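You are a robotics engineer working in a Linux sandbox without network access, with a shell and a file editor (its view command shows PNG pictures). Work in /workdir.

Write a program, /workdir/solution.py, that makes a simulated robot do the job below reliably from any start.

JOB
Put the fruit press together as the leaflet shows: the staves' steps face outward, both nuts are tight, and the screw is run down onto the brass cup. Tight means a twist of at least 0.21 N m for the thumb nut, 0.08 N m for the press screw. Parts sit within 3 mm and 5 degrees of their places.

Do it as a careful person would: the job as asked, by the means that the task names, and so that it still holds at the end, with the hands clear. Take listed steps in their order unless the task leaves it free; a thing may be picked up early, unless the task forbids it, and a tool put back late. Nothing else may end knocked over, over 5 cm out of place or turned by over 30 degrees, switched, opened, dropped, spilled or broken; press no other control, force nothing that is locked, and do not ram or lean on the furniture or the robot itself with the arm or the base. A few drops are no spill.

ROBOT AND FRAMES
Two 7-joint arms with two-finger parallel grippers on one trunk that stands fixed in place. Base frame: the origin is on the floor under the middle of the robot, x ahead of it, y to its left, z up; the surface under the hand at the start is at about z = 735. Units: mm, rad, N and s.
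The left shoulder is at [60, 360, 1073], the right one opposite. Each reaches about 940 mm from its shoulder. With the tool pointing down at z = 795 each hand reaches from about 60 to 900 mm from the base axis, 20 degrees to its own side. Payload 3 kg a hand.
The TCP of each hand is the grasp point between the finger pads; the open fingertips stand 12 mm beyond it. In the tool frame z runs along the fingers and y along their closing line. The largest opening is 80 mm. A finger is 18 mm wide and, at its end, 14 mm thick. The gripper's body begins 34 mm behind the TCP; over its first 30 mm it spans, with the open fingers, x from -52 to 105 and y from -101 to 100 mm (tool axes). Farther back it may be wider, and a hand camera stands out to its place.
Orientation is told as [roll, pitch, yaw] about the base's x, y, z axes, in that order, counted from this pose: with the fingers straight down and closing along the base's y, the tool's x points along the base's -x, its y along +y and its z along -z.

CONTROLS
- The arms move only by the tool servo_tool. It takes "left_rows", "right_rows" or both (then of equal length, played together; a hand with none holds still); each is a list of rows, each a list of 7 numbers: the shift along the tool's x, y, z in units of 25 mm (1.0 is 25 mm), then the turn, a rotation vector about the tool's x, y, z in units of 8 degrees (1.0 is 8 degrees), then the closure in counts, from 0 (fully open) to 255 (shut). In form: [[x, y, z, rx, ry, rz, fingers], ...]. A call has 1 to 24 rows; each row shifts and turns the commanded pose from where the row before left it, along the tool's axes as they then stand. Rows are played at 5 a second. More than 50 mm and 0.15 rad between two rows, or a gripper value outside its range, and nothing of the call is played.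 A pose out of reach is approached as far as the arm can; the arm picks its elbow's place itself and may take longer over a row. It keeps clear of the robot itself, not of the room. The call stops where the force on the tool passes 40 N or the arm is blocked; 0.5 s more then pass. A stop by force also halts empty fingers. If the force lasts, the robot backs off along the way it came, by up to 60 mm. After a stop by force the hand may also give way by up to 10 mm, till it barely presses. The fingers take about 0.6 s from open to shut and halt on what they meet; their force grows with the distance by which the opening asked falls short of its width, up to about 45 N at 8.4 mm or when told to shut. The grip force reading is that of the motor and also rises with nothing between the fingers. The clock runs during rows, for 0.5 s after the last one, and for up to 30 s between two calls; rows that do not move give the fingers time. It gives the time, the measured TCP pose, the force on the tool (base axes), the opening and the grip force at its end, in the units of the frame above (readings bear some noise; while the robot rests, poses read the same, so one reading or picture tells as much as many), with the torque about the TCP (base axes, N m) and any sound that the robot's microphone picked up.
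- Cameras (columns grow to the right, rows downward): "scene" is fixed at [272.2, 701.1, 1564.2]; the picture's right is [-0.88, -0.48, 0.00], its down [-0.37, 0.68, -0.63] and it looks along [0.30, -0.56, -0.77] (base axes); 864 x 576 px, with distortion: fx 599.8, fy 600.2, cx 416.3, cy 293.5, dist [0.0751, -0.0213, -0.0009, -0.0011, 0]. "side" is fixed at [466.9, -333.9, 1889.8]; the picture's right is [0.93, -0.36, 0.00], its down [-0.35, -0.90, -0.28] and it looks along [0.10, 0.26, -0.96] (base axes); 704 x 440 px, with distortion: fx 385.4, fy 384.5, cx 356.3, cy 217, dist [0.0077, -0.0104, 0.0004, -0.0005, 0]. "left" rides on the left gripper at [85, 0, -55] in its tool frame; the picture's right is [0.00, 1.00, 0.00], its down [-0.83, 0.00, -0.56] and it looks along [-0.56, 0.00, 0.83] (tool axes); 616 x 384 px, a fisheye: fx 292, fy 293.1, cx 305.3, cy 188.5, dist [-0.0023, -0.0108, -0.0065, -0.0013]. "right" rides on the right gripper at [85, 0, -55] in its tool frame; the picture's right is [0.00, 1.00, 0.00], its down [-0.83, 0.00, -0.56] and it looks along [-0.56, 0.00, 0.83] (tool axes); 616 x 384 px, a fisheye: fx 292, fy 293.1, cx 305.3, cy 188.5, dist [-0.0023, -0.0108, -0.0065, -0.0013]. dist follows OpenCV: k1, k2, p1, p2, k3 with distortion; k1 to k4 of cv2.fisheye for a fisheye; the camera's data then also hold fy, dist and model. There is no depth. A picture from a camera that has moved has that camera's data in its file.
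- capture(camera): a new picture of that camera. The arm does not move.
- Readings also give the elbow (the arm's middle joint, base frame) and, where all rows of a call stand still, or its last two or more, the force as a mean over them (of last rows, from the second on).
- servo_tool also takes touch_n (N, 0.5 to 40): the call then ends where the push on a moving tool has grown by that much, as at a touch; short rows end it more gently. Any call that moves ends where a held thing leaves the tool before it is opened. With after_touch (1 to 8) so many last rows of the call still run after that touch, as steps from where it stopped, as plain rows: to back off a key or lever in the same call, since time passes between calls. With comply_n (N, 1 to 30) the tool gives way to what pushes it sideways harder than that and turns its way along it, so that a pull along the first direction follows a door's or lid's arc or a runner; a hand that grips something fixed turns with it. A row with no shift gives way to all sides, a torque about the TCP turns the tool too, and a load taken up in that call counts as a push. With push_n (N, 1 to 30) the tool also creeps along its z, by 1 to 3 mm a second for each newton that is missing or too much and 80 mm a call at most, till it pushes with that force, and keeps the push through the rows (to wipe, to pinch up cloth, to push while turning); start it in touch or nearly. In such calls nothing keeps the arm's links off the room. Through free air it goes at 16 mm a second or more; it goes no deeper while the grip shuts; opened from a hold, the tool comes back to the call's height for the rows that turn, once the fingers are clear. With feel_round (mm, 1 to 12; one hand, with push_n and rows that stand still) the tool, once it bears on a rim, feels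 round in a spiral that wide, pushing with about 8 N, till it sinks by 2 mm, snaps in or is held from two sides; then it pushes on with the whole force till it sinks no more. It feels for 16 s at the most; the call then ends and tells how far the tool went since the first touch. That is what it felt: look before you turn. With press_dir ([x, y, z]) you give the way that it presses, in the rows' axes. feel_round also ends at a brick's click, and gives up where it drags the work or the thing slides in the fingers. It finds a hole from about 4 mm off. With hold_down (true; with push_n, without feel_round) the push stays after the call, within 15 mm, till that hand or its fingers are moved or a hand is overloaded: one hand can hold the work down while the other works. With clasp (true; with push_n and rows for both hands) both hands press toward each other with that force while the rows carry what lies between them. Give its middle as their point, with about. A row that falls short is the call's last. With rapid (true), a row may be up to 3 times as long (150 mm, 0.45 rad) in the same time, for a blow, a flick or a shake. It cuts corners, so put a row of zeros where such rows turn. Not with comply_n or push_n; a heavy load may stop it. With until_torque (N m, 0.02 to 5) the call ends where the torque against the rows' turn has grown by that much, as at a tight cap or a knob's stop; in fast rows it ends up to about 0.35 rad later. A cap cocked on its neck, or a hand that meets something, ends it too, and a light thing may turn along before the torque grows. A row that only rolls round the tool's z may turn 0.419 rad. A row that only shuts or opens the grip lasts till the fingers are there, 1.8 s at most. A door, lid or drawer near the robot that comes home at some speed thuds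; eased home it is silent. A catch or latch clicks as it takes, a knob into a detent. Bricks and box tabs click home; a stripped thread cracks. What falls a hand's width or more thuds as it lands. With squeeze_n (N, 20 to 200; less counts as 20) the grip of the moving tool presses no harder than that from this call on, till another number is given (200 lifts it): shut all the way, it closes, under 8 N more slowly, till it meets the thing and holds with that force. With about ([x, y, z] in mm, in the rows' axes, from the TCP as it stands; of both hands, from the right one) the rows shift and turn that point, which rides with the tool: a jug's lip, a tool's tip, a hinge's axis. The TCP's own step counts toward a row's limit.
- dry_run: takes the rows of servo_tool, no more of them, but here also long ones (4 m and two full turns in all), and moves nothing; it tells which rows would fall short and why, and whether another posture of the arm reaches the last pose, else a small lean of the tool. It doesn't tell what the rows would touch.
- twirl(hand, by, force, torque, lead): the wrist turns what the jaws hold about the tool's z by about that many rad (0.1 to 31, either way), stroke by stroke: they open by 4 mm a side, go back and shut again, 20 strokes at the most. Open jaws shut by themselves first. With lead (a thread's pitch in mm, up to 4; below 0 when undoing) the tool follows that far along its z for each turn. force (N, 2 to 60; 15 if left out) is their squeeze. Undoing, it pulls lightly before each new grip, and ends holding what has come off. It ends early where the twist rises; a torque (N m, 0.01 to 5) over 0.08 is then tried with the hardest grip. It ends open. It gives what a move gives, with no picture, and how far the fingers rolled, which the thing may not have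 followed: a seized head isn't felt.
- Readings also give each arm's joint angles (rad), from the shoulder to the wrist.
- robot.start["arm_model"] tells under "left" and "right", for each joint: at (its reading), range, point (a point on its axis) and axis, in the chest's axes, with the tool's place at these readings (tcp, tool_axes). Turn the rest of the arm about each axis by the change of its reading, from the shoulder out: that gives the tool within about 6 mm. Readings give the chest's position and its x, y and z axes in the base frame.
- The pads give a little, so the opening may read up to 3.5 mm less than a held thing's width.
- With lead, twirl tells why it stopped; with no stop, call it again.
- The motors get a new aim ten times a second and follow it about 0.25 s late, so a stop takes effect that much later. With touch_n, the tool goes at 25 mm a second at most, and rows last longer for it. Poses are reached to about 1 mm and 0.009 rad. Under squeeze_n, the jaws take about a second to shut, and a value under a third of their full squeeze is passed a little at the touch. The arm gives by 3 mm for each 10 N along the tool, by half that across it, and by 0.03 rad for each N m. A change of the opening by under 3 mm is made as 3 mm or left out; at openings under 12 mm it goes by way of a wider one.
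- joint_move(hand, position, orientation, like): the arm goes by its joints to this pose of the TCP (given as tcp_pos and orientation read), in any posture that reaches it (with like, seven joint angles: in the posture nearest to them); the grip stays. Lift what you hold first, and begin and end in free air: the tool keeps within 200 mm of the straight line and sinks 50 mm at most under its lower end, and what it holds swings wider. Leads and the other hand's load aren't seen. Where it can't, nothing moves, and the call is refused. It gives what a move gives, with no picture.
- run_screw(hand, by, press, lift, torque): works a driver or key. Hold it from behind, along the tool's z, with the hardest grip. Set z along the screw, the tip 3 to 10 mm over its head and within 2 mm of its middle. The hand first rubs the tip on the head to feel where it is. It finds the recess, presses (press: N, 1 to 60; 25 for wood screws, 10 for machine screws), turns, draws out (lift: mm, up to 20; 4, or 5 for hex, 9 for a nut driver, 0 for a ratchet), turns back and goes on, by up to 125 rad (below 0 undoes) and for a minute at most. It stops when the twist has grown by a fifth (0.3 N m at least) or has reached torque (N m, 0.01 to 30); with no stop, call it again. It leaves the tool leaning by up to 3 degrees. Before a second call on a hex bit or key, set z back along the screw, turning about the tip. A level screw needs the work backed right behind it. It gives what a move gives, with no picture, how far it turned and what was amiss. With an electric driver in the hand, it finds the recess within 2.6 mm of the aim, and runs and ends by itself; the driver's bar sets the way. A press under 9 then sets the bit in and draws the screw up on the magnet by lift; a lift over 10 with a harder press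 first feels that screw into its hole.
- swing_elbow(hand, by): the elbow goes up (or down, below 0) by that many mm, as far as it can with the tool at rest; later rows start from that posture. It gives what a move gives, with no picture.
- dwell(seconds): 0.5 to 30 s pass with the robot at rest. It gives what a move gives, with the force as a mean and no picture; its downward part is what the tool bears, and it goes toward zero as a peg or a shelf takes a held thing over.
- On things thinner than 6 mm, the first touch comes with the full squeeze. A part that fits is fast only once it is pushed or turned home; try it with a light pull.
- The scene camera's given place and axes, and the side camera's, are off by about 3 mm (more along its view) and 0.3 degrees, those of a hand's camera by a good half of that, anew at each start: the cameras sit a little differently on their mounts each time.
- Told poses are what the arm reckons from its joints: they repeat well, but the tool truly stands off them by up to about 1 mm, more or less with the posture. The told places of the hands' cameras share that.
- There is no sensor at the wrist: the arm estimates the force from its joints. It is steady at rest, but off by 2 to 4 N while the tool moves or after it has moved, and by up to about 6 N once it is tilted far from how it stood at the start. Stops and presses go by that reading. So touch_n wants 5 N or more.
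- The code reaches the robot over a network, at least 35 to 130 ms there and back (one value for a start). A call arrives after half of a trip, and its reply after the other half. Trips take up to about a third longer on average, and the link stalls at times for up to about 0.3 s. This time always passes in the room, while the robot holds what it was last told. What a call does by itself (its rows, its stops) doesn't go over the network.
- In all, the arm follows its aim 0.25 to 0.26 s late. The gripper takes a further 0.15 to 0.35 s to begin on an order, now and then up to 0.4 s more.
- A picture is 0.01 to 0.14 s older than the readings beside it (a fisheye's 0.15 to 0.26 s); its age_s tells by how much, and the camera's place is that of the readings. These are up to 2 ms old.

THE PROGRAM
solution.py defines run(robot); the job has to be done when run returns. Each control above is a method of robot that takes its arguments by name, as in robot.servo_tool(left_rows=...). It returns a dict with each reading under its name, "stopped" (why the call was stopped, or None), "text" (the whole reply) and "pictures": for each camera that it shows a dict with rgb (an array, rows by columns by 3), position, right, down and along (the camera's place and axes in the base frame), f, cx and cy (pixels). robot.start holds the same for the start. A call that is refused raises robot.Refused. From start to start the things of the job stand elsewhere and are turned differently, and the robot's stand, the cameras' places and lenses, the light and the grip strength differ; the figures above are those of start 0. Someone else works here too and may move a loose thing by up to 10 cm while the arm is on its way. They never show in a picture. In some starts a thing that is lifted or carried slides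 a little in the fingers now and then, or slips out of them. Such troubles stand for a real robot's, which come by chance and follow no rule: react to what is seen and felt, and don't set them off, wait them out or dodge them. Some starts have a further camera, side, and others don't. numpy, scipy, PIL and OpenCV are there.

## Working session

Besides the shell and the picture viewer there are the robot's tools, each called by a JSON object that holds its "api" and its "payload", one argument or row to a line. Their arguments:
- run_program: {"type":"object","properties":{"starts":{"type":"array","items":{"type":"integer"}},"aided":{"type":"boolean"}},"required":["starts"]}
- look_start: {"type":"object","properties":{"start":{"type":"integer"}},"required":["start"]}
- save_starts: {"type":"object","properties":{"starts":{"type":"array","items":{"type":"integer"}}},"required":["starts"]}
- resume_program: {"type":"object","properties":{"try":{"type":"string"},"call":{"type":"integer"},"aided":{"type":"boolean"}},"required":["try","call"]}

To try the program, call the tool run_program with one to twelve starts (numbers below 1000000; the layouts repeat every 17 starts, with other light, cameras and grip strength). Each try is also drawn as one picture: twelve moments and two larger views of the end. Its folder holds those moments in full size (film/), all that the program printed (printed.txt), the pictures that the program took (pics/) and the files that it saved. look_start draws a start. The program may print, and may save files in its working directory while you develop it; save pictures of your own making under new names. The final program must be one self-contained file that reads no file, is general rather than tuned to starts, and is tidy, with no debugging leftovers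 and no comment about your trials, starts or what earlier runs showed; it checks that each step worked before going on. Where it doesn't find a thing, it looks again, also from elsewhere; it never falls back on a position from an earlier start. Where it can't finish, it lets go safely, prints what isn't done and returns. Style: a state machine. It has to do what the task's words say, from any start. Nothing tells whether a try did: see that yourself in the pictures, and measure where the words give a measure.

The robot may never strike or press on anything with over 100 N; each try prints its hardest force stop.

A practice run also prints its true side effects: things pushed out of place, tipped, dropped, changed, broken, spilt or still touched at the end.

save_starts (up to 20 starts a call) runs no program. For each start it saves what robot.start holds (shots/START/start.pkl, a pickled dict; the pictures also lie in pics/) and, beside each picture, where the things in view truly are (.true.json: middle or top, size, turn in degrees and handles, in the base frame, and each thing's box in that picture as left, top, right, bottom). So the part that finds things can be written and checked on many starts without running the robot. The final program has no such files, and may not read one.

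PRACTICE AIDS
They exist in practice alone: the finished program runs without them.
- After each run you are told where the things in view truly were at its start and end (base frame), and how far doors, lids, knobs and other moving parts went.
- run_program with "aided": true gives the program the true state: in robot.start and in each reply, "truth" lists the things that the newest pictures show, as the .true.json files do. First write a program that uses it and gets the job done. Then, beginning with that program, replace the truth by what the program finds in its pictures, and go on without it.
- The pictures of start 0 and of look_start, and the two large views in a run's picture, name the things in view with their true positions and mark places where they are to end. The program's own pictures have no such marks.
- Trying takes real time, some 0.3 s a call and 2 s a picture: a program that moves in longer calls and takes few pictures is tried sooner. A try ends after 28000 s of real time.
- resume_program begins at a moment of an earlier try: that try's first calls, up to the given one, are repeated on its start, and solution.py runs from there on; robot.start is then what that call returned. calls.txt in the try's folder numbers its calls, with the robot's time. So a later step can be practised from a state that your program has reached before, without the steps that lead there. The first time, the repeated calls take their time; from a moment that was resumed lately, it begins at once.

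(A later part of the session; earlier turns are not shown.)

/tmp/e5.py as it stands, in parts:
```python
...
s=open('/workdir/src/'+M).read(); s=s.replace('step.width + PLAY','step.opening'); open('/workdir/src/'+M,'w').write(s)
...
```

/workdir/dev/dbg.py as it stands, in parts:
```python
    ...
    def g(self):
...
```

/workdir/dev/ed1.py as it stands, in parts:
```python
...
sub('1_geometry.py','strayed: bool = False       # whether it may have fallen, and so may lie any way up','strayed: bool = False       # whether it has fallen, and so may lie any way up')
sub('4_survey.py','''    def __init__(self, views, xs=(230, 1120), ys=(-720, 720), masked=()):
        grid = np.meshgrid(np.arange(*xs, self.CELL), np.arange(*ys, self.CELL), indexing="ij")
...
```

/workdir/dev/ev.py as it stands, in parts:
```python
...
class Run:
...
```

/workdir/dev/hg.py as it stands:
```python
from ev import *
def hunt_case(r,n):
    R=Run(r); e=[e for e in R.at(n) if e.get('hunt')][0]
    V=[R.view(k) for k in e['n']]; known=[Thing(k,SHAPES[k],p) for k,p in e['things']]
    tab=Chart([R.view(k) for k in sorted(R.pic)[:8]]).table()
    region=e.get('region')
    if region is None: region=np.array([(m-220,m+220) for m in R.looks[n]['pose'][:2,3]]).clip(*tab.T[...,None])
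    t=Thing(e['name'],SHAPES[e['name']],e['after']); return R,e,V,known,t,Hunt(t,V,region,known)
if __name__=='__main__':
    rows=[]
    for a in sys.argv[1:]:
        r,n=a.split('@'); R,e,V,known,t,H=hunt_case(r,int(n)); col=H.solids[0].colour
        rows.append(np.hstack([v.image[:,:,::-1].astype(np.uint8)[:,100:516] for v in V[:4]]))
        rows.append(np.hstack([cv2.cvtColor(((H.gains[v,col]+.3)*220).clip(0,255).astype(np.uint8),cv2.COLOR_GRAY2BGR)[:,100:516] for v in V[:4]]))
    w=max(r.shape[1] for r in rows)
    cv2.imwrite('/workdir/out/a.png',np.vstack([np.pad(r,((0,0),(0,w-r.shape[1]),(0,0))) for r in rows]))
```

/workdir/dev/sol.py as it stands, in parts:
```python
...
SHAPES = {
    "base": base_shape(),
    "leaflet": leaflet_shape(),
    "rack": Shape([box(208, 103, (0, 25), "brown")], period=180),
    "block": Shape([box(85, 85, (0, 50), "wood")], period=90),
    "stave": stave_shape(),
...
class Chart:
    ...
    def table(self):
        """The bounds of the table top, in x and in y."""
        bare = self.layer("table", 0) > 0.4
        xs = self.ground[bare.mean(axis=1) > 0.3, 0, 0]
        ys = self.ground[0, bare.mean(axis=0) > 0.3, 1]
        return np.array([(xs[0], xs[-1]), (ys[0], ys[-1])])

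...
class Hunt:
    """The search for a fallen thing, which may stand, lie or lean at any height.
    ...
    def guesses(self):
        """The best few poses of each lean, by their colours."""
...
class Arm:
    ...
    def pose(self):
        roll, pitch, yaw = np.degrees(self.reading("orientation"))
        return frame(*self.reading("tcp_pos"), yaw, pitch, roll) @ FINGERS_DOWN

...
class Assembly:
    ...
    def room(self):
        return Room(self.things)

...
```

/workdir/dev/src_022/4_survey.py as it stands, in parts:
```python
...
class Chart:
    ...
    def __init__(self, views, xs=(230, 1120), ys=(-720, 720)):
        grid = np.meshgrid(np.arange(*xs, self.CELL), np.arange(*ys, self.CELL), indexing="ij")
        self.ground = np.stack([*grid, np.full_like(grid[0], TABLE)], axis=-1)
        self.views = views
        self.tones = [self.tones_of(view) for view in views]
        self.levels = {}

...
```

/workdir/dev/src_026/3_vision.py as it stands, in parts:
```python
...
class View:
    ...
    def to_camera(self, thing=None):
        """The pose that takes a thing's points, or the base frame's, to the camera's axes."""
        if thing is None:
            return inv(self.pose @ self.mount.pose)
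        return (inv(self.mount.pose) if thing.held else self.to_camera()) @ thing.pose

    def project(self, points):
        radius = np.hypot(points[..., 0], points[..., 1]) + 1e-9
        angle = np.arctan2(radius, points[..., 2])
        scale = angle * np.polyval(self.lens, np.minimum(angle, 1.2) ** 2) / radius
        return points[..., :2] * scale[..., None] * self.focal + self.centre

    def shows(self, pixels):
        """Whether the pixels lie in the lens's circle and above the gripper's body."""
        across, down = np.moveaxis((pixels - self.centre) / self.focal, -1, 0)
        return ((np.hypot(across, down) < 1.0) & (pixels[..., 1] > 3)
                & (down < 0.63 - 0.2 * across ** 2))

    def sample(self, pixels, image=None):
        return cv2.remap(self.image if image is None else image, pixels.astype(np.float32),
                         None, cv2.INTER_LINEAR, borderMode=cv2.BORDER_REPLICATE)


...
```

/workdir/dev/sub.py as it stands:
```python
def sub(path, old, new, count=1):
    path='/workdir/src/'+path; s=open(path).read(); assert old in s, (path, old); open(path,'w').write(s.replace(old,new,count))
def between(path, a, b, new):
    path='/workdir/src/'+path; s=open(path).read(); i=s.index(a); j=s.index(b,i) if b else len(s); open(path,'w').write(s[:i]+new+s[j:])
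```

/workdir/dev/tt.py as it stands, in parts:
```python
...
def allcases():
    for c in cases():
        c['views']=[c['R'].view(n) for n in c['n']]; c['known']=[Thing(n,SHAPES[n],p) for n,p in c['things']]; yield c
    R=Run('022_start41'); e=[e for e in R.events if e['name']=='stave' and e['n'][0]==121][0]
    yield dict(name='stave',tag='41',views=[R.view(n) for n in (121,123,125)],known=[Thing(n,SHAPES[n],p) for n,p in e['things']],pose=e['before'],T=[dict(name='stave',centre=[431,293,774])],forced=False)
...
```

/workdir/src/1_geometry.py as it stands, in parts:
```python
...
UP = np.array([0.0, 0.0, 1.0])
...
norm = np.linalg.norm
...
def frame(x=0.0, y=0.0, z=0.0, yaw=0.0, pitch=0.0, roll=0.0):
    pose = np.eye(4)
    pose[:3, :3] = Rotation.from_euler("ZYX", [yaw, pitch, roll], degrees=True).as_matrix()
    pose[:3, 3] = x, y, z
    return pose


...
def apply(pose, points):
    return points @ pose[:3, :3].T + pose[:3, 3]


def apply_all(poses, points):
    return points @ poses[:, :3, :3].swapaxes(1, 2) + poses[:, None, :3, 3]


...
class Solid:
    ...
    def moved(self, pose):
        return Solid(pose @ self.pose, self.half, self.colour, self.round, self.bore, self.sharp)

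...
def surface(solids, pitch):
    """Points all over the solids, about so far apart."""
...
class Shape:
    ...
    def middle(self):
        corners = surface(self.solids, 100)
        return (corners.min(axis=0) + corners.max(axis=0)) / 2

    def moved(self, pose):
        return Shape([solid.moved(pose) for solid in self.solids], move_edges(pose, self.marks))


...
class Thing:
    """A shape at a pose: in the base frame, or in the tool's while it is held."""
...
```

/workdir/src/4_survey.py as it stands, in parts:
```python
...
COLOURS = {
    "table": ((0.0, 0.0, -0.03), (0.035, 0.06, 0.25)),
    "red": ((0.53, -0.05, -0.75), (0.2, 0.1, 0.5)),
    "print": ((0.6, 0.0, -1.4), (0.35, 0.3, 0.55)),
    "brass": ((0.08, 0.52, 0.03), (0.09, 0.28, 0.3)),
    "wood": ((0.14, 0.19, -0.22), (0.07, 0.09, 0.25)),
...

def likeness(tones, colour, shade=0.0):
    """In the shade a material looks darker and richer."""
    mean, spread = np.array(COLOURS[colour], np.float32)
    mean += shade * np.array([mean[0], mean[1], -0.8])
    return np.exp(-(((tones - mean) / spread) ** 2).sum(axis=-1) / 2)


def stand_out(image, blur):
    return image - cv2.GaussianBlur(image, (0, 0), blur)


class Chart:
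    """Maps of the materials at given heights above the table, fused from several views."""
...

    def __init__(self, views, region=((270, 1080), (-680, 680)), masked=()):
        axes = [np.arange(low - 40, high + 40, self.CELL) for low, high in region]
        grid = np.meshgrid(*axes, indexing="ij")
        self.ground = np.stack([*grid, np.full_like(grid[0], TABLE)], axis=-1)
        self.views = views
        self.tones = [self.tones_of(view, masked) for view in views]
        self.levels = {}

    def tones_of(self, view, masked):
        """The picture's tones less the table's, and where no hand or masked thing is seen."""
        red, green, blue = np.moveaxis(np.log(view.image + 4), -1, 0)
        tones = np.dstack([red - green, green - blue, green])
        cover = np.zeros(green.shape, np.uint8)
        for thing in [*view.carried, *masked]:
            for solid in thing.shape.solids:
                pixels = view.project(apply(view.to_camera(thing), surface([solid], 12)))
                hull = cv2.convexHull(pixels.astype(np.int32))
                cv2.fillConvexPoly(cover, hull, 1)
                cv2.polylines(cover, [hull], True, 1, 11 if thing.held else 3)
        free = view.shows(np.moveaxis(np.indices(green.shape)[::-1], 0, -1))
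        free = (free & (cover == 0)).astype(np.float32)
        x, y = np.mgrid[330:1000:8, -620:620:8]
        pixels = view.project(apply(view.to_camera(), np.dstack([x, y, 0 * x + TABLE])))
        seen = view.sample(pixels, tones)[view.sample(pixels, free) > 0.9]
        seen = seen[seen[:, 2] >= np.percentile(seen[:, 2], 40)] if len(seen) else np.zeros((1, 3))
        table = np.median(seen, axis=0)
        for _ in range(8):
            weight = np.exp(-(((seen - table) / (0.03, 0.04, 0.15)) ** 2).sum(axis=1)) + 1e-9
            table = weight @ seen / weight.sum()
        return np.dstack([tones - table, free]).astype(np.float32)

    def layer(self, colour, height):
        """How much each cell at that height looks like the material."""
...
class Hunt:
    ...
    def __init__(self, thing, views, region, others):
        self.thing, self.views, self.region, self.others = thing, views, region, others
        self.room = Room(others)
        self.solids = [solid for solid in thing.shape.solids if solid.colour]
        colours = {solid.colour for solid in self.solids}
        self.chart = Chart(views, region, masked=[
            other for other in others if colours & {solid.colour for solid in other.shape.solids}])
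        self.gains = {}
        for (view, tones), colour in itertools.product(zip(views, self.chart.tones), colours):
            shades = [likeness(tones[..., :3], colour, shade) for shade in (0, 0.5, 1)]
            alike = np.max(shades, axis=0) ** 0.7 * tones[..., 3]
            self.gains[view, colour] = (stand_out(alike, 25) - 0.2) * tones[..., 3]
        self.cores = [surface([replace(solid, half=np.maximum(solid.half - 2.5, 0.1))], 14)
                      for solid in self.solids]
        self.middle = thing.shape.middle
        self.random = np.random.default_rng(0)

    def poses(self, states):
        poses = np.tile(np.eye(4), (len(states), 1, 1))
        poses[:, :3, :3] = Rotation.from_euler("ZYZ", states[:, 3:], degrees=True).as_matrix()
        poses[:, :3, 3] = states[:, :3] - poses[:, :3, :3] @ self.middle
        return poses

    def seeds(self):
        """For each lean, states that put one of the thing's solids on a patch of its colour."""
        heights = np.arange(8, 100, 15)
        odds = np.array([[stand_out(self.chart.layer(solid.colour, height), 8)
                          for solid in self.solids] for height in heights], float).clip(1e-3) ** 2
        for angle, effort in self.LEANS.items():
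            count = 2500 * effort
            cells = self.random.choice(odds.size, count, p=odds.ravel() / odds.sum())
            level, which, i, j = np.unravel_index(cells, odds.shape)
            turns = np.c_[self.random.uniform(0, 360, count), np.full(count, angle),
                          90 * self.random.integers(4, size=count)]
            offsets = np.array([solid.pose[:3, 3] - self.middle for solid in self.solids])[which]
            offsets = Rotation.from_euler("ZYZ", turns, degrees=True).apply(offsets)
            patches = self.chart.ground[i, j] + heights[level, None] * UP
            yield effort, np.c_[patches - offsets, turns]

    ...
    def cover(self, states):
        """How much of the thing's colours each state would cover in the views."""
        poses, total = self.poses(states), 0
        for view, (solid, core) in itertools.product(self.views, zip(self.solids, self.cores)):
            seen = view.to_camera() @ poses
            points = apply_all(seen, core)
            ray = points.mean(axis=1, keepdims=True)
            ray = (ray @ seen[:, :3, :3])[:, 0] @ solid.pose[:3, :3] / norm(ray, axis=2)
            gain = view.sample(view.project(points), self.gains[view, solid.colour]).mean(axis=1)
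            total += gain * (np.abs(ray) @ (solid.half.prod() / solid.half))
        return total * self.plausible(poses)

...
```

View /workdir/out/a.png

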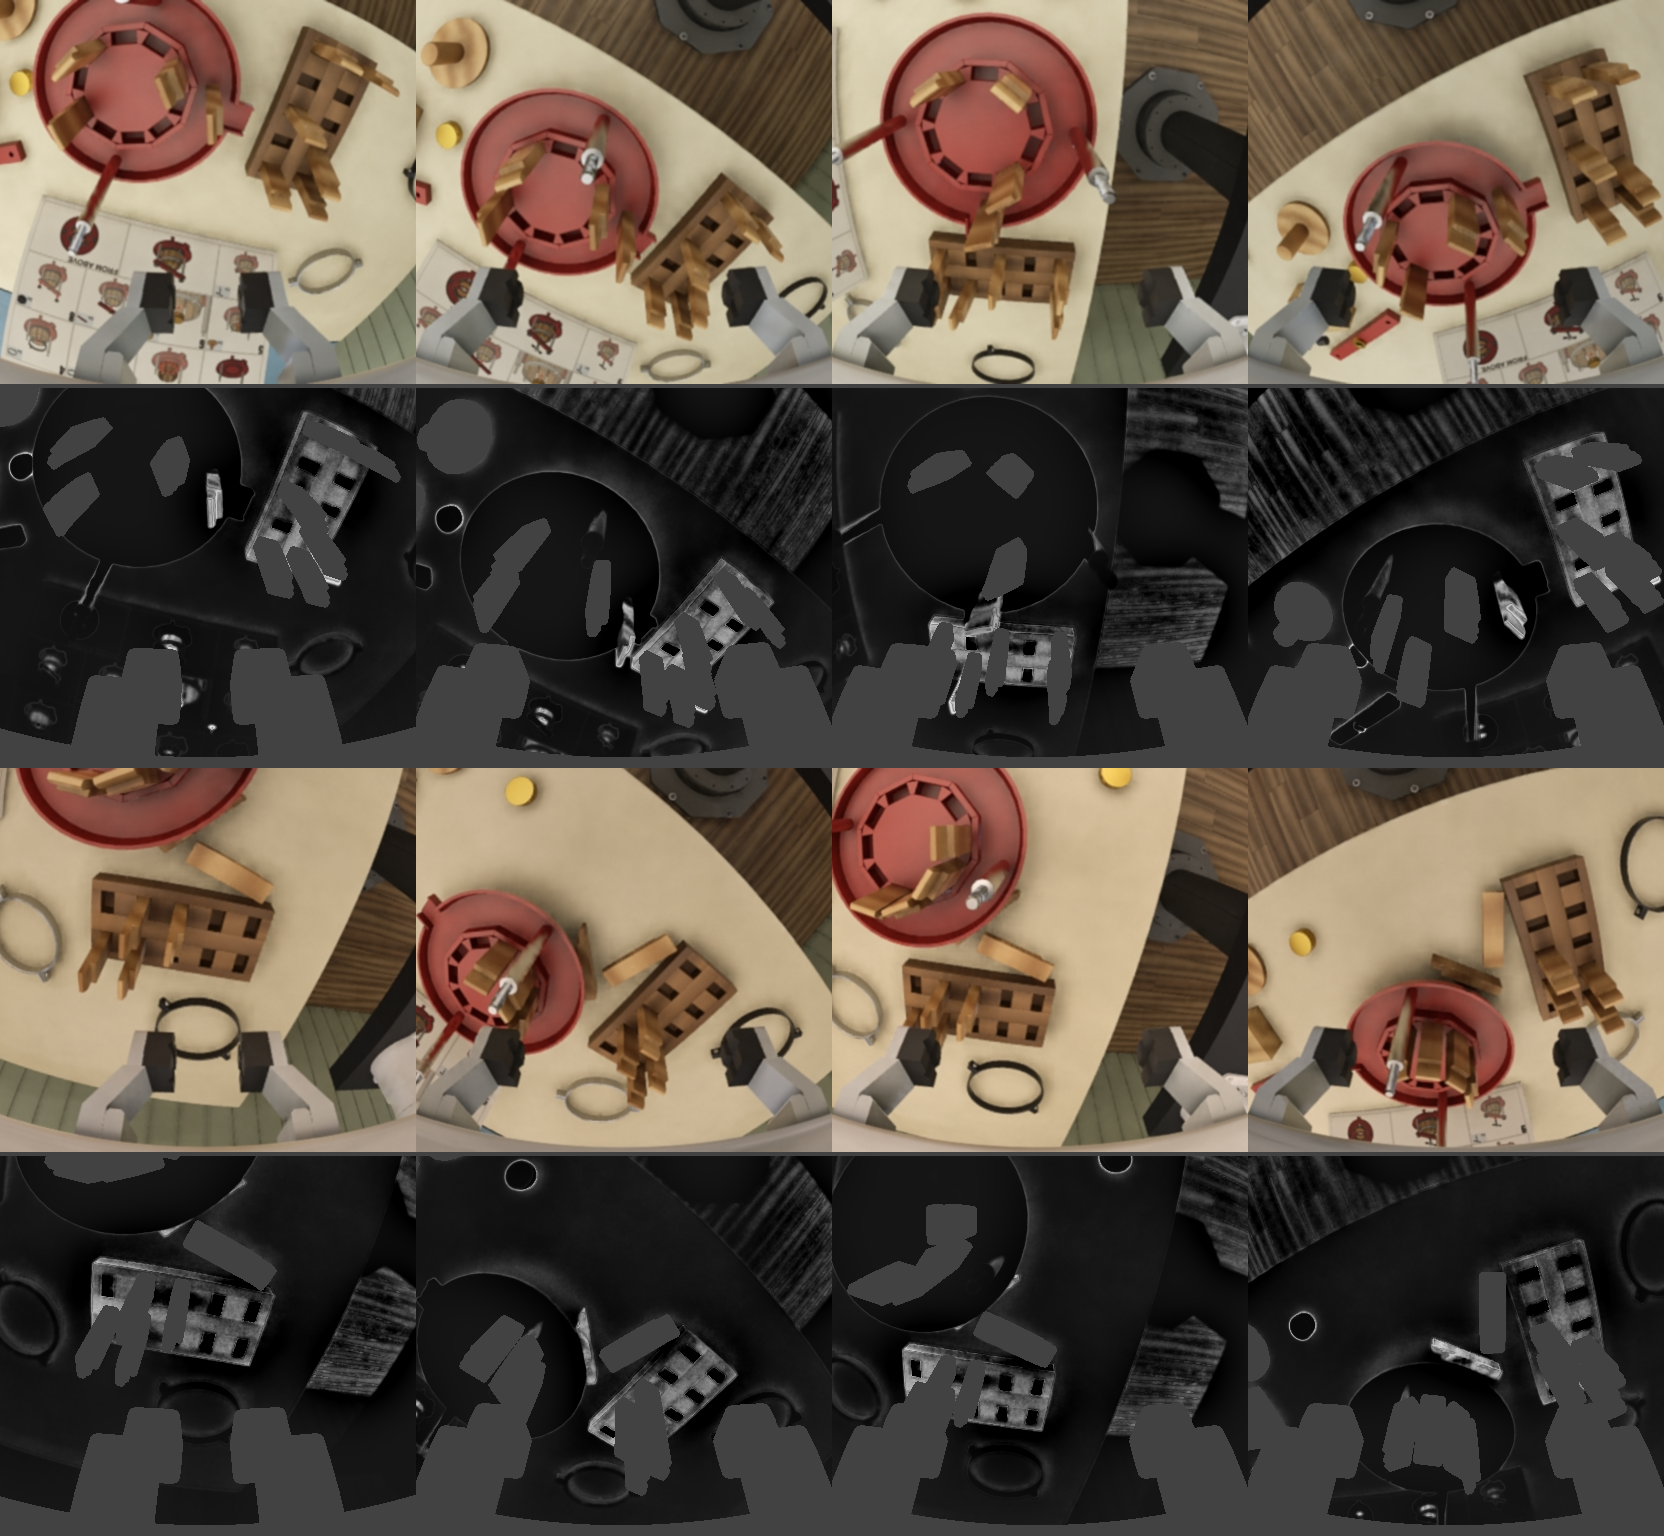

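```bash
cd /workdir/dev && cat > ed2.py <<'E'
from sub import *
sub('3_vision.py','''    def sample(self, pixels, image=None):''','''    def silhouette(self, solids, grow):
        """The pixels that the solids cover, and so many more all round."""
        cover = np.zeros(self.image.shape[:2], np.uint8)
        for solid in solids:
            pixels = self.project(apply(self.to_camera(), surface([solid], 12)))
            hull = cv2.convexHull(pixels.astype(np.int32))
            cv2.fillConvexPoly(cover, hull, 1)
            cv2.polylines(cover, [hull], True, 1, 2 * grow + 1)
        return cover > 0

    def sample(self, pixels, image=None):''')
S='4_survey.py'
sub(S,', masked=()):','):')
sub(S,'self.tones_of(view, masked) for','self.tones_of(view) for')
between(S,'    def tones_of(','        x, y = np.mgrid','''    @staticmethod
    def tones_of(view):
        """The picture's tones less the table's, and where the hand is not in the way."""
        red, green, blue = np.moveaxis(np.log(view.image + 4), -1, 0)
        tones = np.dstack([red - green, green - blue, green])
        hand = [solid.moved(view.pose) for thing in view.carried for solid in thing.solids()]
        free = view.shows(np.moveaxis(np.indices(green.shape)[::-1], 0, -1))
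        free = (free & ~view.silhouette(hand, 5)).astype(np.float32)
''')
between(S,'        colours = {solid.colour for solid in self.solids}','        self.cores = ','''        self.chart = Chart(views, region)
        self.gains = [self.gains_of(view, tones) for view, tones in zip(views, self.chart.tones)]
''')
sub(S,'''    def poses(self, states):''','''    def gains_of(self, view, tones):
        """For each of the thing's solids, how much each pixel speaks for it."""
        def alike(colour):
            shades = [likeness(tones[..., :3], colour, shade) for shade in (0, 0.5, 1)]
            return np.max(shades, axis=0) ** 0.7

        own = {solid.colour: alike(solid.colour) for solid in self.solids}
        known, explained = False, 0
        for colour in ("", *COLOURS):
            solids = [s for s in self.room.solids if s.colour == colour and s.bore < 20]
            cover = view.silhouette(solids, 1)
            known = known | cover
            explained = np.maximum(explained, cover * (1 if colour in ("", *own) else alike(colour)))
        gains = {colour: np.where(known, np.maximum(seen - explained, 0), stand_out(seen, 25) - 0.2)
                 for colour, seen in own.items()}
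        return [(gains[solid.colour] * tones[..., 3]).astype(np.float32) for solid in self.solids]

    def poses(self, states):''')
sub(S,'''        odds = np.array([[stand_out(self.chart.layer(solid.colour, height), 8)
                          for solid in self.solids] for height in heights], float).clip(1e-3) ** 2
''','''        odds = 0
        for view, gains in zip(self.views, self.gains):
            levels = [view.project(apply(view.to_camera(), self.chart.ground + height * UP))
                      for height in heights]
            odds += np.array([[view.sample(pixels, gain) for gain in gains] for pixels in levels])
        odds = odds.astype(float).clip(1e-3) ** 2
''')
sub(S,'''        for view, (solid, core) in itertools.product(self.views, zip(self.solids, self.cores)):
            seen = view.to_camera() @ poses
            points = apply_all(seen, core)
            ray = points.mean(axis=1, keepdims=True)
            ray = (ray @ seen[:, :3, :3])[:, 0] @ solid.pose[:3, :3] / norm(ray, axis=2)
            gain = view.sample(view.project(points), self.gains[view, solid.colour]).mean(axis=1)
            total += gain * (np.abs(ray) @ (solid.half.prod() / solid.half))
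''','''        for view, gains in zip(self.views, self.gains):
            seen = view.to_camera() @ poses
            for solid, core, gain in zip(self.solids, self.cores, gains):
                points = apply_all(seen, core)
                ray = points.mean(axis=1, keepdims=True)
                ray = (ray @ seen[:, :3, :3])[:, 0] @ solid.pose[:3, :3] / norm(ray, axis=2)
                area = np.abs(ray) @ (solid.half.prod() / solid.half)
                total += area * view.sample(view.project(points), gain).mean(axis=1)
''')
E
python3 ed2.py && cd .. && ./build.sh && cd dev && sed -i 's/(H.gains\[v,col\]+.3)/(H.gains[V.index(v)][0]+.3)/' hg.py && python3 hg.py 026_start0@117 026_start2@165
export OMP_NUM_THREADS=1 OPENBLAS_NUM_THREADS=1
(timeout 540 python3 hunt_all.py 0 stave screw  > h0.txt 2>&1 &  timeout 540 python3 hunt_all.py 1 stave screw  > h1.txt 2>&1; wait); sort -k2,2 -k1,1 h0.txt h1.txt
```

```text
0.1 screw  r 0.68 truth [0. 0. 0.] t 15 [ 569. -306.  745.] lean 85 z 5
1.1 screw  r 0.45 truth [0. 0. 0.] t 15 [ 603. -443.  741.] lean 81 z -4
2.1 screw  r 0.71 truth [0. 0. 0.] t 15 [ 712. -304.  744.] lean 86 z 5
3.1 screw  r 0.75 truth [0. 0. 0.] t 14 [ 654. -244.  743.] lean 87 z 5
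4.1 screw  r 0.59 truth [0. 0. 0.] t 15 [ 525. -218.  749.] lean 91 z 15
7.1 screw  r 0.54 truth [0. 0. 0.] t 14 [ 485. -203.  746.] lean 85 z 6
0.0 stave  r 0.51 truth [552.  -3. 742.] t 19 [552.  -2. 743.] lean 84 z 3
0@117 stave  r 0.50 truth [621.  95. 807.] t 24 [572. -32. 829.] lean 0 z 44
0@179 stave  r 0.65 truth [482. -43. 748.] t 22 [482. -43. 748.] lean 89 z 12
0@227 stave  r 0.32 truth [620. 123. 807.] t 26 [620. 124. 805.] lean 9 z 21
0@280 stave  r 0.65 truth [566.  12. 741.] t 23 [566.  12. 741.] lean 91 z 6
0@311 stave  r 0.58 truth [619. 124. 792.] t 24 [572. -32. 829.] lean 0 z 44
0@50 stave  r 0.73 truth [587. 175. 758.] t 22 [587. 175. 758.] lean 68 z 5
1.0 stave  r 0.52 truth [525.  -2. 811.] t 20 [525.  -3. 810.] lean 0 z 25
1@124 stave  r 0.55 truth [542.   2. 796.] t 25 [542.   2. 796.] lean 36 z 20
1@166 stave  r 0.65 truth [519.  35. 766.] t 24 [519.  35. 766.] lean 90 z 31
1@50 stave  r 0.48 truth [602. -98. 748.] t 22 [ 604. -100.  741.] lean 91 z 6
1@84 stave  r 0.75 truth [637. 103. 741.] t 25 [637. 103. 741.] lean 90 z 6
2.0 stave  r 0.72 truth [548.  41. 742.] t 21 [548.  41. 742.] lean 88 z 5
2@165 stave  r 0.55 truth [587.  17. 748.] t 22 [587.  17. 748.] lean 89 z 13
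2@199 stave  r 0.56 truth [644. 140. 782.] t 22 [644.   6. 830.] lean 10 z 46
2@51 stave  r 0.76 truth [564.  55. 785.] t 26 [565.  55. 785.] lean 0 z -0
2@85 stave  r 0.76 truth [515.   8. 741.] t 24 [515.   8. 741.] lean 89 z 5
2@96 stave  r 0.73 truth [541.  70. 741.] t 26 [541.  69. 741.] lean 88 z 5
3.0 stave  r 0.75 truth [624. 146. 785.] t 22 [625. 145. 785.] lean 1 z -0
4.0 stave  r 0.13 truth [653. 205. 774.] t 20 [511.  43. 789.] lean 4 z 4
41 stave  r 0.46 truth [431 293 774] t 20 [430. 292. 774.] lean 90 z 39
7.0 stave  r 0.79 truth [453. 124. 742.] t 20 [453. 124. 741.] lean 90 z 6
7@121 stave  r 0.16 truth [311.  65. 787.] t 22 [477. 312. 785.] lean 4 z -3
7@225 stave  r 0.51 truth [613. 226. 751.] t 23 [612. 228. 754.] lean 103 z 30
7@85 stave  r 0.79 truth [619. 204. 741.] t 23 [619. 204. 741.] lean 91 z 7
```

```bash
cd /workdir/dev && cat > hg2.py <<'E'
from tt import *
from hg import hunt_case
rows=[]
def row(V,H):
    rows.append(np.hstack([v.image[:,:,::-1].astype(np.uint8)[:,100:516] for v in V[:4]]))
    rows.append(np.hstack([cv2.cvtColor(((g[0]+.3)*220).clip(0,255).astype(np.uint8),cv2.COLOR_GRAY2BGR)[:,100:516] for g in H.gains[:4]]))
for c in allcases():
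    if c['tag']=='4.0':
        t=Thing(c['name'],SHAPES[c['name']],c['pose']); row(c['views'],Hunt(t,c['views'],np.array([(m-220,m+220) for m in c['pose'][:2,3]]),c['known']))
R,e,V,known,t,H=hunt_case('026_start7',121); row(V,H)
w=max(r.shape[1] for r in rows)
cv2.imwrite('/workdir/out/a.png',np.vstack([np.pad(r,((0,0),(0,w-r.shape[1]),(0,0))) for r in rows]))
E
python3 hg2.py
```

```text
(no output)
```

View /workdir/out/a.png

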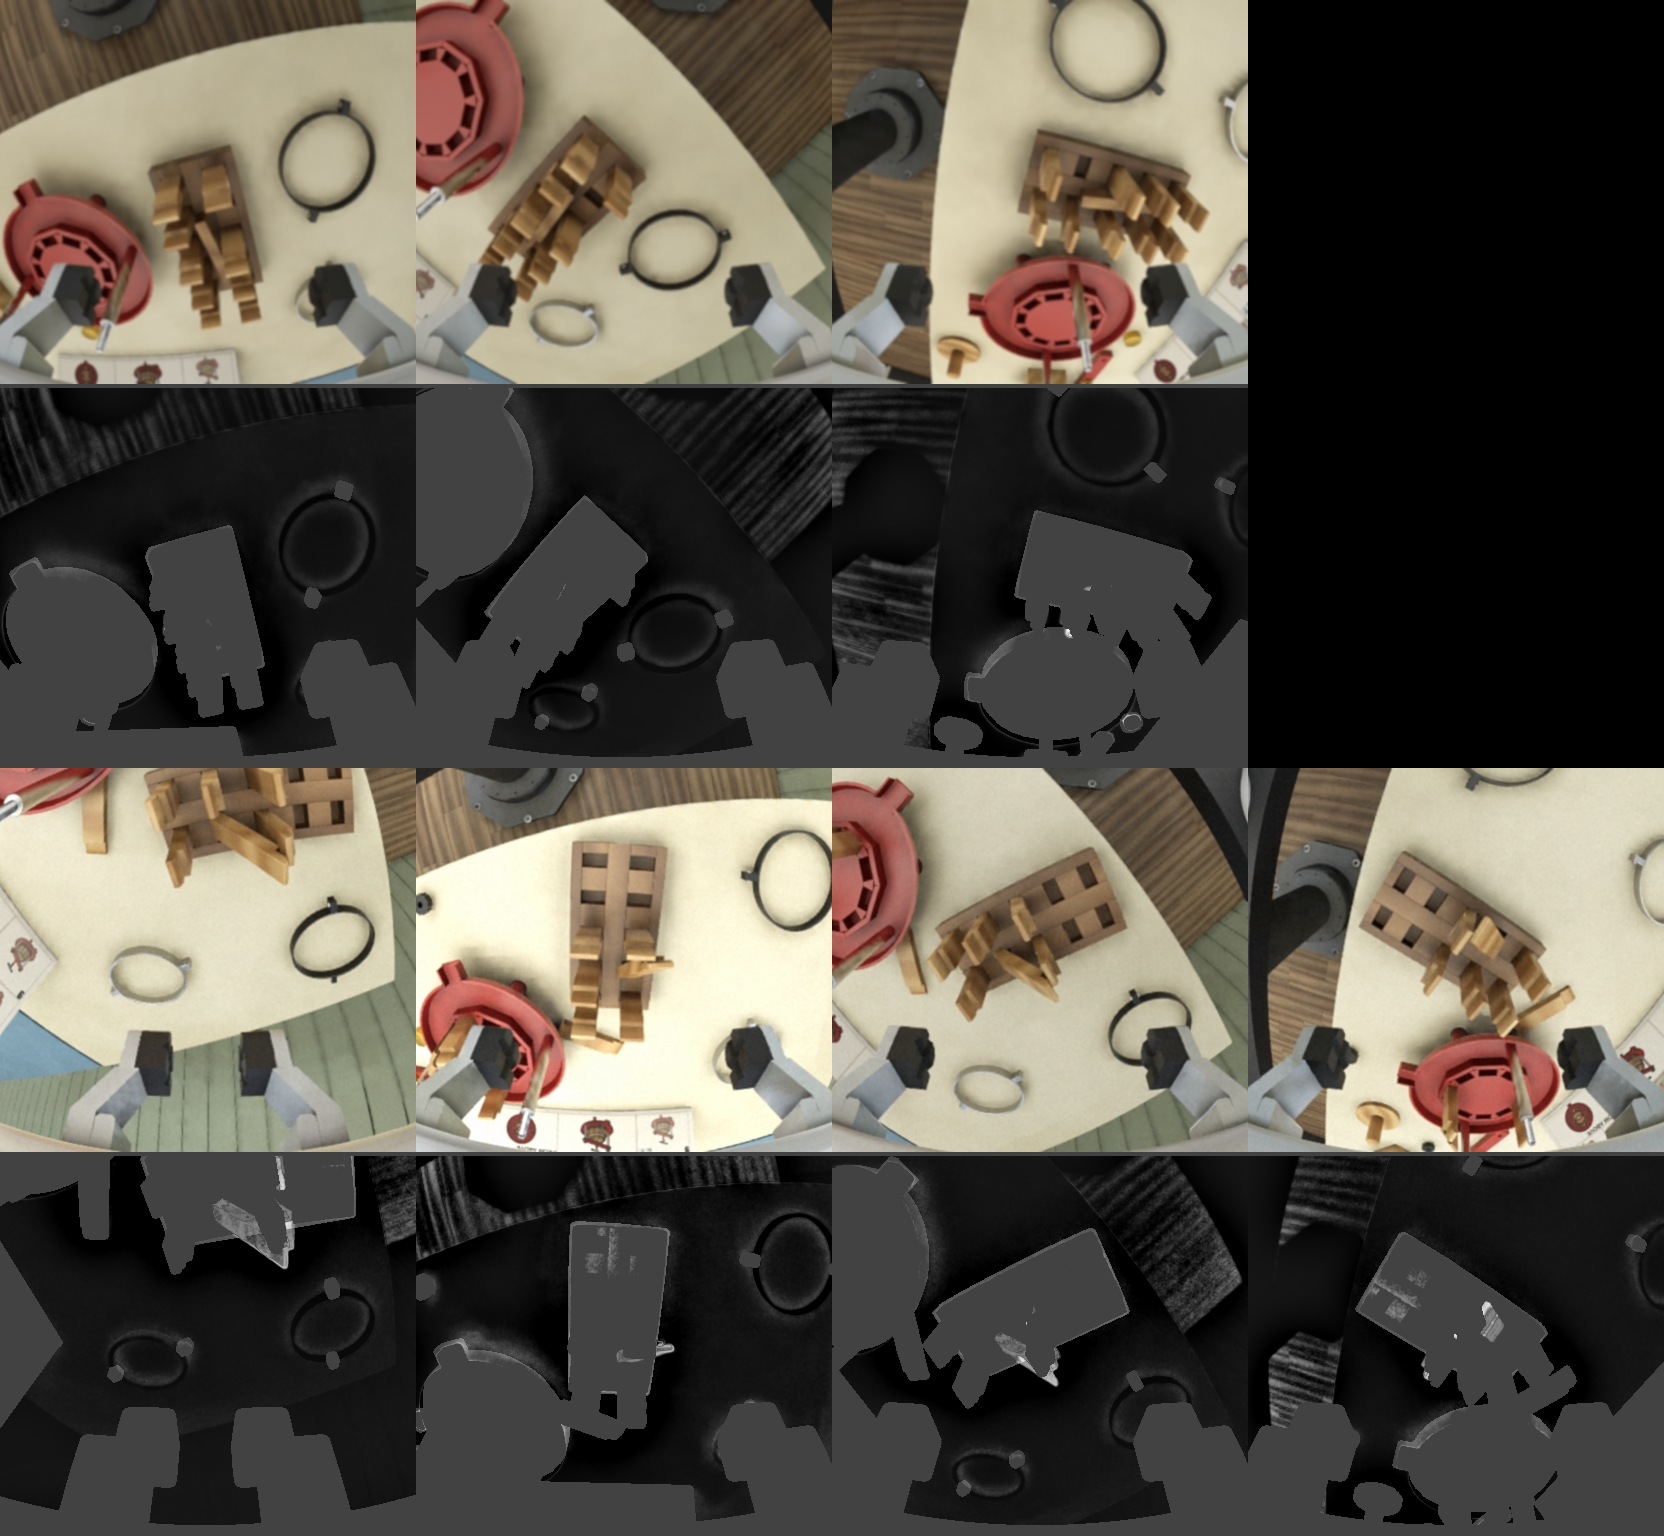

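```bash
cd /workdir/dev && cat > col.py <<'E'
from ev import *
A=[];B=[]
for r in ['022_start35','022_start39','022_start44','022_start45','022_start47','022_start49','022_start50','021_start37']:
    R=Run(r); e=[e for e in R.events if e['name']=='stave'][0]; T=[Thing(n,SHAPES[n],p) for n,p in e['things']]+[Thing('stave',SHAPES['stave'],e['after'])]
    a=[];b=[]
    for n in sorted(R.pic)[:8]+e['n']:
        v=R.view(n); t=Chart.tones_of(v)
        st=v.silhouette([replace(s.moved(x.pose@frame(z=10)),half=s.half-[0,0,10]) for x in T if x.name=='stave' for s in x.shape.solids[:1]],0).astype(np.uint8); al=v.silhouette([s for x in T if x.name in('stave','base') for s in x.solids()],2); rk=v.silhouette([s for x in T if x.name=='rack' for s in x.solids()],0).astype(np.uint8)
        a.append(t[(cv2.erode(st,np.ones((5,5)))>0)&(t[...,3]>0)]); b.append(t[(cv2.erode(rk,np.ones((5,5)))>0)&~al&(t[...,3]>0)])
    a=np.vstack(a);b=np.vstack(b)
    for lo,hi in((-2.5,-1.2),(-1.2,-.8),(-.8,-.4),(-.4,0.2)):
        s=''
        for x in(a,b):
            y=x[(x[:,2]>lo)&(x[:,2]<hi)]; s+=' | n%5d '%len(y)+('rg %.2f±%.2f gb %.2f±%.2f'%(y[:,0].mean(),y[:,0].std(),y[:,1].mean(),y[:,1].std()) if len(y)>20 else ' '*25)
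        print(r[-2:],'%4.1f'%lo,s)
E
python3 col.py
```

```text
35 -2.5  | n13949 rg 0.39±0.06 gb 0.53±0.07 | n 4730 rg 0.23±0.03 gb 0.32±0.05
35 -1.2  | n16920 rg 0.29±0.04 gb 0.45±0.07 | n 9870 rg 0.19±0.03 gb 0.18±0.06
35 -0.8  | n10065 rg 0.22±0.03 gb 0.33±0.07 | n 7610 rg 0.17±0.03 gb 0.13±0.05
35 -0.4  | n 2120 rg 0.15±0.03 gb 0.21±0.04 | n   12                          
39 -2.5  | n17071 rg 0.34±0.05 gb 0.45±0.05 | n 1578 rg 0.21±0.04 gb 0.26±0.09
39 -1.2  | n17513 rg 0.26±0.05 gb 0.37±0.08 | n13525 rg 0.15±0.04 gb 0.11±0.07
39 -0.8  | n11609 rg 0.19±0.04 gb 0.26±0.06 | n 9212 rg 0.12±0.03 gb 0.07±0.04
39 -0.4  | n 2413 rg 0.14±0.02 gb 0.19±0.04 | n    4                          
44 -2.5  | n18907 rg 0.37±0.05 gb 0.43±0.09 | n 6761 rg 0.22±0.04 gb 0.17±0.07
44 -1.2  | n18222 rg 0.28±0.04 gb 0.38±0.08 | n12148 rg 0.18±0.03 gb 0.12±0.05
44 -0.8  | n 8991 rg 0.20±0.03 gb 0.25±0.06 | n 1600 rg 0.16±0.02 gb 0.09±0.04
44 -0.4  | n  691 rg 0.14±0.04 gb 0.17±0.06 | n    0                          
45 -2.5  | n17997 rg 0.40±0.07 gb 0.53±0.09 | n 1029 rg 0.24±0.04 gb 0.27±0.10
45 -1.2  | n12936 rg 0.29±0.05 gb 0.42±0.10 | n 9677 rg 0.18±0.04 gb 0.15±0.06
45 -0.8  | n 8155 rg 0.21±0.04 gb 0.30±0.08 | n 9815 rg 0.16±0.03 gb 0.12±0.04
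45 -0.4  | n 2459 rg 0.15±0.03 gb 0.23±0.05 | n  350 rg 0.17±0.02 gb 0.17±0.03
47 -2.5  | n12549 rg 0.39±0.05 gb 0.48±0.07 | n 4724 rg 0.26±0.04 gb 0.26±0.10
47 -1.2  | n16887 rg 0.31±0.04 gb 0.42±0.08 | n13460 rg 0.22±0.03 gb 0.18±0.06
47 -0.8  | n10996 rg 0.23±0.04 gb 0.30±0.07 | n 4169 rg 0.19±0.02 gb 0.14±0.03
47 -0.4  | n 2336 rg 0.15±0.04 gb 0.21±0.08 | n    3                          
49 -2.5  | n11191 rg 0.36±0.04 gb 0.43±0.07 | n 4951 rg 0.24±0.03 gb 0.22±0.05
49 -1.2  | n16827 rg 0.28±0.04 gb 0.40±0.08 | n14638 rg 0.20±0.03 gb 0.17±0.05
49 -0.8  | n11843 rg 0.22±0.03 gb 0.30±0.06 | n 1839 rg 0.17±0.03 gb 0.15±0.04
49 -0.4  | n 2190 rg 0.16±0.04 gb 0.24±0.07 | n    0                          
50 -2.5  | n16512 rg 0.39±0.06 gb 0.49±0.07 | n 4404 rg 0.21±0.05 gb 0.21±0.10
50 -1.2  | n15294 rg 0.28±0.06 gb 0.39±0.09 | n10011 rg 0.17±0.03 gb 0.13±0.05
50 -0.8  | n 7813 rg 0.20±0.03 gb 0.27±0.06 | n 4375 rg 0.15±0.03 gb 0.10±0.03
50 -0.4  | n  940 rg 0.14±0.02 gb 0.18±0.03 | n   56 rg 0.03±0.01 gb 0.04±0.01
37 -2.5  | n 8939 rg 0.38±0.04 gb 0.51±0.08 | n 2498 rg 0.25±0.04 gb 0.30±0.11
37 -1.2  | n16800 rg 0.30±0.04 gb 0.43±0.08 | n12088 rg 0.21±0.03 gb 0.19±0.06
37 -0.8  | n14342 rg 0.22±0.04 gb 0.31±0.07 | n 4161 rg 0.18±0.02 gb 0.14±0.03
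37 -0.4  | n 2238 rg 0.14±0.02 gb 0.21±0.04 | n   41 rg 0.08±0.01 gb 0.08±0.01
```

```bash
cd /workdir/dev && cat > ed3.py <<'E'
from sub import *
S='4_survey.py'
between(S,'def likeness(','def stand_out','''def likeness(tones, colour, shade=0.0):
    """In the shade, allowed for up to so deep, a material looks darker and richer."""
    mean, spread = np.array(COLOURS[colour], np.float32)
    if shade:
        mean = mean + np.clip((mean[2] - tones[..., 2:]) / 0.8, 0, shade) * (*mean[:2], -0.8)
    return np.exp(-(((tones - mean) / spread) ** 2).sum(axis=-1) / 2)


''')
between(S,'        def alike(colour):','        gains = {colour','''        tones, free = tones[..., :3], tones[..., 3]
        own = {solid.colour: likeness(tones, solid.colour, 1.7) ** 0.7 for solid in self.solids}
        known, explained = False, 0
        for colour in ("", *COLOURS):
            solids = [s for s in self.room.solids if s.colour == colour and s.bore < 20]
            cover = view.silhouette(solids, 1)
            share = 1 if colour in ("", *own) else likeness(tones, colour) / 2
            known, explained = known | cover, np.maximum(explained, cover * share)
''')
sub(S,'(gains[solid.colour] * tones[..., 3])','(gains[solid.colour] * free)')
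E
python3 ed3.py && cd .. && ./build.sh && cd dev && python3 hg2.py
export OMP_NUM_THREADS=1 OPENBLAS_NUM_THREADS=1
(timeout 540 python3 hunt_all.py 0 stave screw  > h0.txt 2>&1 &  timeout 540 python3 hunt_all.py 1 stave screw  > h1.txt 2>&1; wait); sort -k2,2 -k1,1 h0.txt h1.txt
```

```text
0.1 screw  r 0.68 truth [0. 0. 0.] t 14 [ 569. -306.  745.] lean 85 z 5
1.1 screw  r 0.54 truth [0. 0. 0.] t 15 [ 602. -444.  743.] lean 85 z 2
2.1 screw  r 0.70 truth [0. 0. 0.] t 14 [ 712. -304.  744.] lean 86 z 5
3.1 screw  r 0.26 truth [0. 0. 0.] t 13 [730. -56. 749.] lean 89 z 13
4.1 screw  r 0.59 truth [0. 0. 0.] t 15 [ 526. -219.  748.] lean 91 z 13
7.1 screw  r 0.55 truth [0. 0. 0.] t 14 [ 485. -203.  746.] lean 85 z 6
0.0 stave  r 0.51 truth [552.  -3. 742.] t 19 [552.  -2. 743.] lean 84 z 3
0@117 stave  r 0.50 truth [621.  95. 807.] t 23 [572. -32. 829.] lean 0 z 44
0@179 stave  r 0.56 truth [482. -43. 748.] t 23 [572. -32. 830.] lean 0 z 45
0@227 stave  r 0.36 truth [620. 123. 807.] t 26 [620. 123. 808.] lean 9 z 23
0@280 stave  r 0.65 truth [566.  12. 741.] t 21 [566.  12. 741.] lean 91 z 6
0@311 stave  r 0.23 truth [619. 124. 792.] t 27 [567.  90. 812.] lean 6 z 27
0@50 stave  r 0.72 truth [587. 175. 758.] t 21 [587. 175. 758.] lean 68 z 5
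1.0 stave  r 0.52 truth [525.  -2. 811.] t 20 [525.  -3. 810.] lean 0 z 25
1@124 stave  r 0.27 truth [542.   2. 796.] t 24 [520.   2. 785.] lean 103 z 62
1@166 stave  r 0.65 truth [519.  35. 766.] t 23 [519.  35. 766.] lean 90 z 31
1@50 stave  r 0.49 truth [602. -98. 748.] t 20 [ 604. -100.  741.] lean 92 z 7
1@84 stave  r 0.70 truth [637. 103. 741.] t 25 [637. 103. 741.] lean 90 z 6
2.0 stave  r 0.72 truth [548.  41. 742.] t 21 [548.  41. 742.] lean 88 z 5
2@165 stave  r 0.22 truth [587.  17. 748.] t 23 [517. 144. 789.] lean 130 z 86
2@199 stave  r 0.25 truth [644. 140. 782.] t 25 [633. 101. 796.] lean 4 z 11
2@51 stave  r 0.76 truth [564.  55. 785.] t 24 [565.  55. 785.] lean 0 z -0
2@85 stave  r 0.76 truth [515.   8. 741.] t 23 [515.   8. 741.] lean 89 z 5
2@96 stave  r 0.74 truth [541.  70. 741.] t 26 [541.  69. 741.] lean 88 z 5
3.0 stave  r 0.75 truth [624. 146. 785.] t 21 [625. 145. 785.] lean 1 z -0
4.0 stave  r 0.47 truth [653. 205. 774.] t 17 [653. 205. 774.] lean 89 z 38
41 stave  r 0.49 truth [431 293 774] t 19 [430. 292. 774.] lean 90 z 39
7.0 stave  r 0.79 truth [453. 124. 742.] t 21 [453. 124. 741.] lean 90 z 6
7@121 stave  r 0.56 truth [311.  65. 787.] t 23 [483. 298. 802.] lean 37 z 27
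7@225 stave  r 0.37 truth [613. 226. 751.] t 22 [482. 295. 810.] lean 165 z 124
7@85 stave  r 0.79 truth [619. 204. 741.] t 22 [619. 204. 741.] lean 91 z 7
```

```bash
cd /workdir/dev && cat > hb.py <<'E'
from tt import *
# benchmark of the colour stage: known middles of the fallen things
MIDS={'0.1':(569,-306,745),'1.1':(602,-444,743),'2.1':(712,-304,744),'3.1':(654,-244,743),'4.1':(525,-218,749),'7.1':(485,-203,746),'0.0':(552,-2,743),'0@117':(572,-32,829),'0@50':(587,175,758),'1.0':(525,-3,810),'1@124':(542,2,796),'1@166':(519,35,766),'1@50':(604,-100,741),'2@165':(587,17,748),'2@199':(644,6,830),'4.0':(653,205,774),'41':(430,292,774),'7@121':(483,298,802),'7@225':(613,227,751),'0@311':(572,-32,829)}
def more():
    for r in ('026_start0','026_start1','026_start2','026_start7'):
        R=Run(r)
        for e in [e for e in R.events if e.get('hunt') and len(e['n'])==4][:6]:
            yield dict(name='stave',tag=r[-1]+'@%d'%e['n'][0],views=[R.view(n) for n in e['n']],known=[Thing(n,SHAPES[n],p) for n,p in e['things']],pose=R.looks[e['n'][0]]['pose'],R=R)
tabs={}
def bench():
  for c in itertools.chain(allcases(),more()):
    if c['tag'] not in MIDS: continue
    R=c.get('R') or Run('022_start41')
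    if R.dir not in tabs: tabs[R.dir]=Chart([R.view(n) for n in sorted(R.pic)[:8]]).table()
    c['region']=np.array([(m-220,m+220) for m in c['pose'][:2,3]]).clip(*tabs[R.dir].T[...,None]); c['mid']=np.array(MIDS[c['tag']]); yield c
if __name__=='__main__':
  for i,c in enumerate(bench()):
    if i%2!=int(sys.argv[1]): continue
    t=Thing(c['name'],SHAPES[c['name']],c['pose']); t0=time.process_time(); H=Hunt(t,c['views'],c['region'],c['known']); G=np.array(list(H.guesses()))
    st=np.c_[apply_all(G,H.middle[None])[:,0],Rotation.from_matrix(G[:,:3,:3]).as_euler('ZYZ',degrees=True)]; cv=H.cover(st); d=norm(st[:,:3]-c['mid'],axis=1); k=np.argmin(d); b=np.argmax(cv)
    print(c['tag'],c['name'],'t%.0f'%(time.process_time()-t0),'nearest %.0f mm lean %.0f cover %.0f'%(d[k],st[k,4],cv[k]),'| best %.0f'%cv[b],st[b].round(0),'n<12: %d'%(d<12).sum(),flush=True)
E
export OMP_NUM_THREADS=1 OPENBLAS_NUM_THREADS=1
(python3 -W ignore hb.py 0 > h0.txt 2>&1 &  python3 -W ignore hb.py 1 > h1.txt 2>&1; wait); sort -k2,2 -k1,1 h0.txt h1.txt
```

```text
0.1 screw t9 nearest 5 mm lean 90 cover 355 | best 355 [ 571. -307.  749.  137.   90.   90.] n<12: 1
1.1 screw t9 nearest 8 mm lean 90 cover 705 | best 705 [ 602. -444.  751.   79.   90.  -90.] n<12: 1
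2.1 screw t9 nearest 3 mm lean 90 cover 279 | best 279 [ 714. -302.  743.  110.   90.   90.] n<12: 1
3.1 screw t9 nearest 132 mm lean 0 cover 22 | best 271 [ 717.  -54.  747. -101.   90.   90.] n<12: 0
4.1 screw t9 nearest 1 mm lean 90 cover 672 | best 672 [ 525. -217.  748.   47.   90.  -90.] n<12: 3
7.1 screw t8 nearest 6 mm lean 90 cover 550 | best 550 [ 485. -203.  752.  100.   90.   90.] n<12: 2
0.0 stave t9 nearest 1 mm lean 90 cover 581 | best 616 [554.  -4. 743. 153.  90.   0.] n<12: 6
0@117 stave t10 nearest 1 mm lean 0 cover 522 | best 736 [545.  92. 766.  87.  90. 180.] n<12: 3
0@311 stave t9 nearest 122 mm lean 180 cover 744 | best 1054 [581. 102. 766.  17.  90. 180.] n<12: 0
0@50 stave t9 nearest 2 mm lean 70 cover 698 | best 698 [ 586.  176.  759.  -80.   70. -180.] n<12: 8
1.0 stave t9 nearest 4 mm lean 180 cover 355 | best 363 [522.  -2. 807. -14. 180.   0.] n<12: 5
1@124 stave t9 nearest 14 mm lean 130 cover 431 | best 480 [ 561.    6.  765. -117.   90.    0.] n<12: 0
1@166 stave t9 nearest 1 mm lean 90 cover 1035 | best 1099 [518.  34. 765.  87.  90.   0.] n<12: 4
1@50 stave t9 nearest 4 mm lean 110 cover 359 | best 540 [571. -94. 787. -64. 180.   0.] n<12: 5
2@165 stave t9 nearest 132 mm lean 70 cover 612 | best 706 [538. 145. 765.  25.  90. 180.] n<12: 0
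2@199 stave t10 nearest 96 mm lean 0 cover 628 | best 1072 [ 558.  146.  765. -176.   90.  180.] n<12: 0
4.0 stave t9 nearest 5 mm lean 90 cover 155 | best 178 [ 642.  205.  775. -170.   90.   90.] n<12: 4
41 stave t9 nearest 4 mm lean 70 cover 570 | best 603 [ 435.  293.  766.  137.   90. -180.] n<12: 4
7@121 stave t10 nearest 14 mm lean 130 cover 520 | best 520 [486. 301. 788. -49. 130.   0.] n<12: 0
7@225 stave t10 nearest 105 mm lean 110 cover 733 | best 771 [515. 273. 765. 127.  90.   0.] n<12: 0
```

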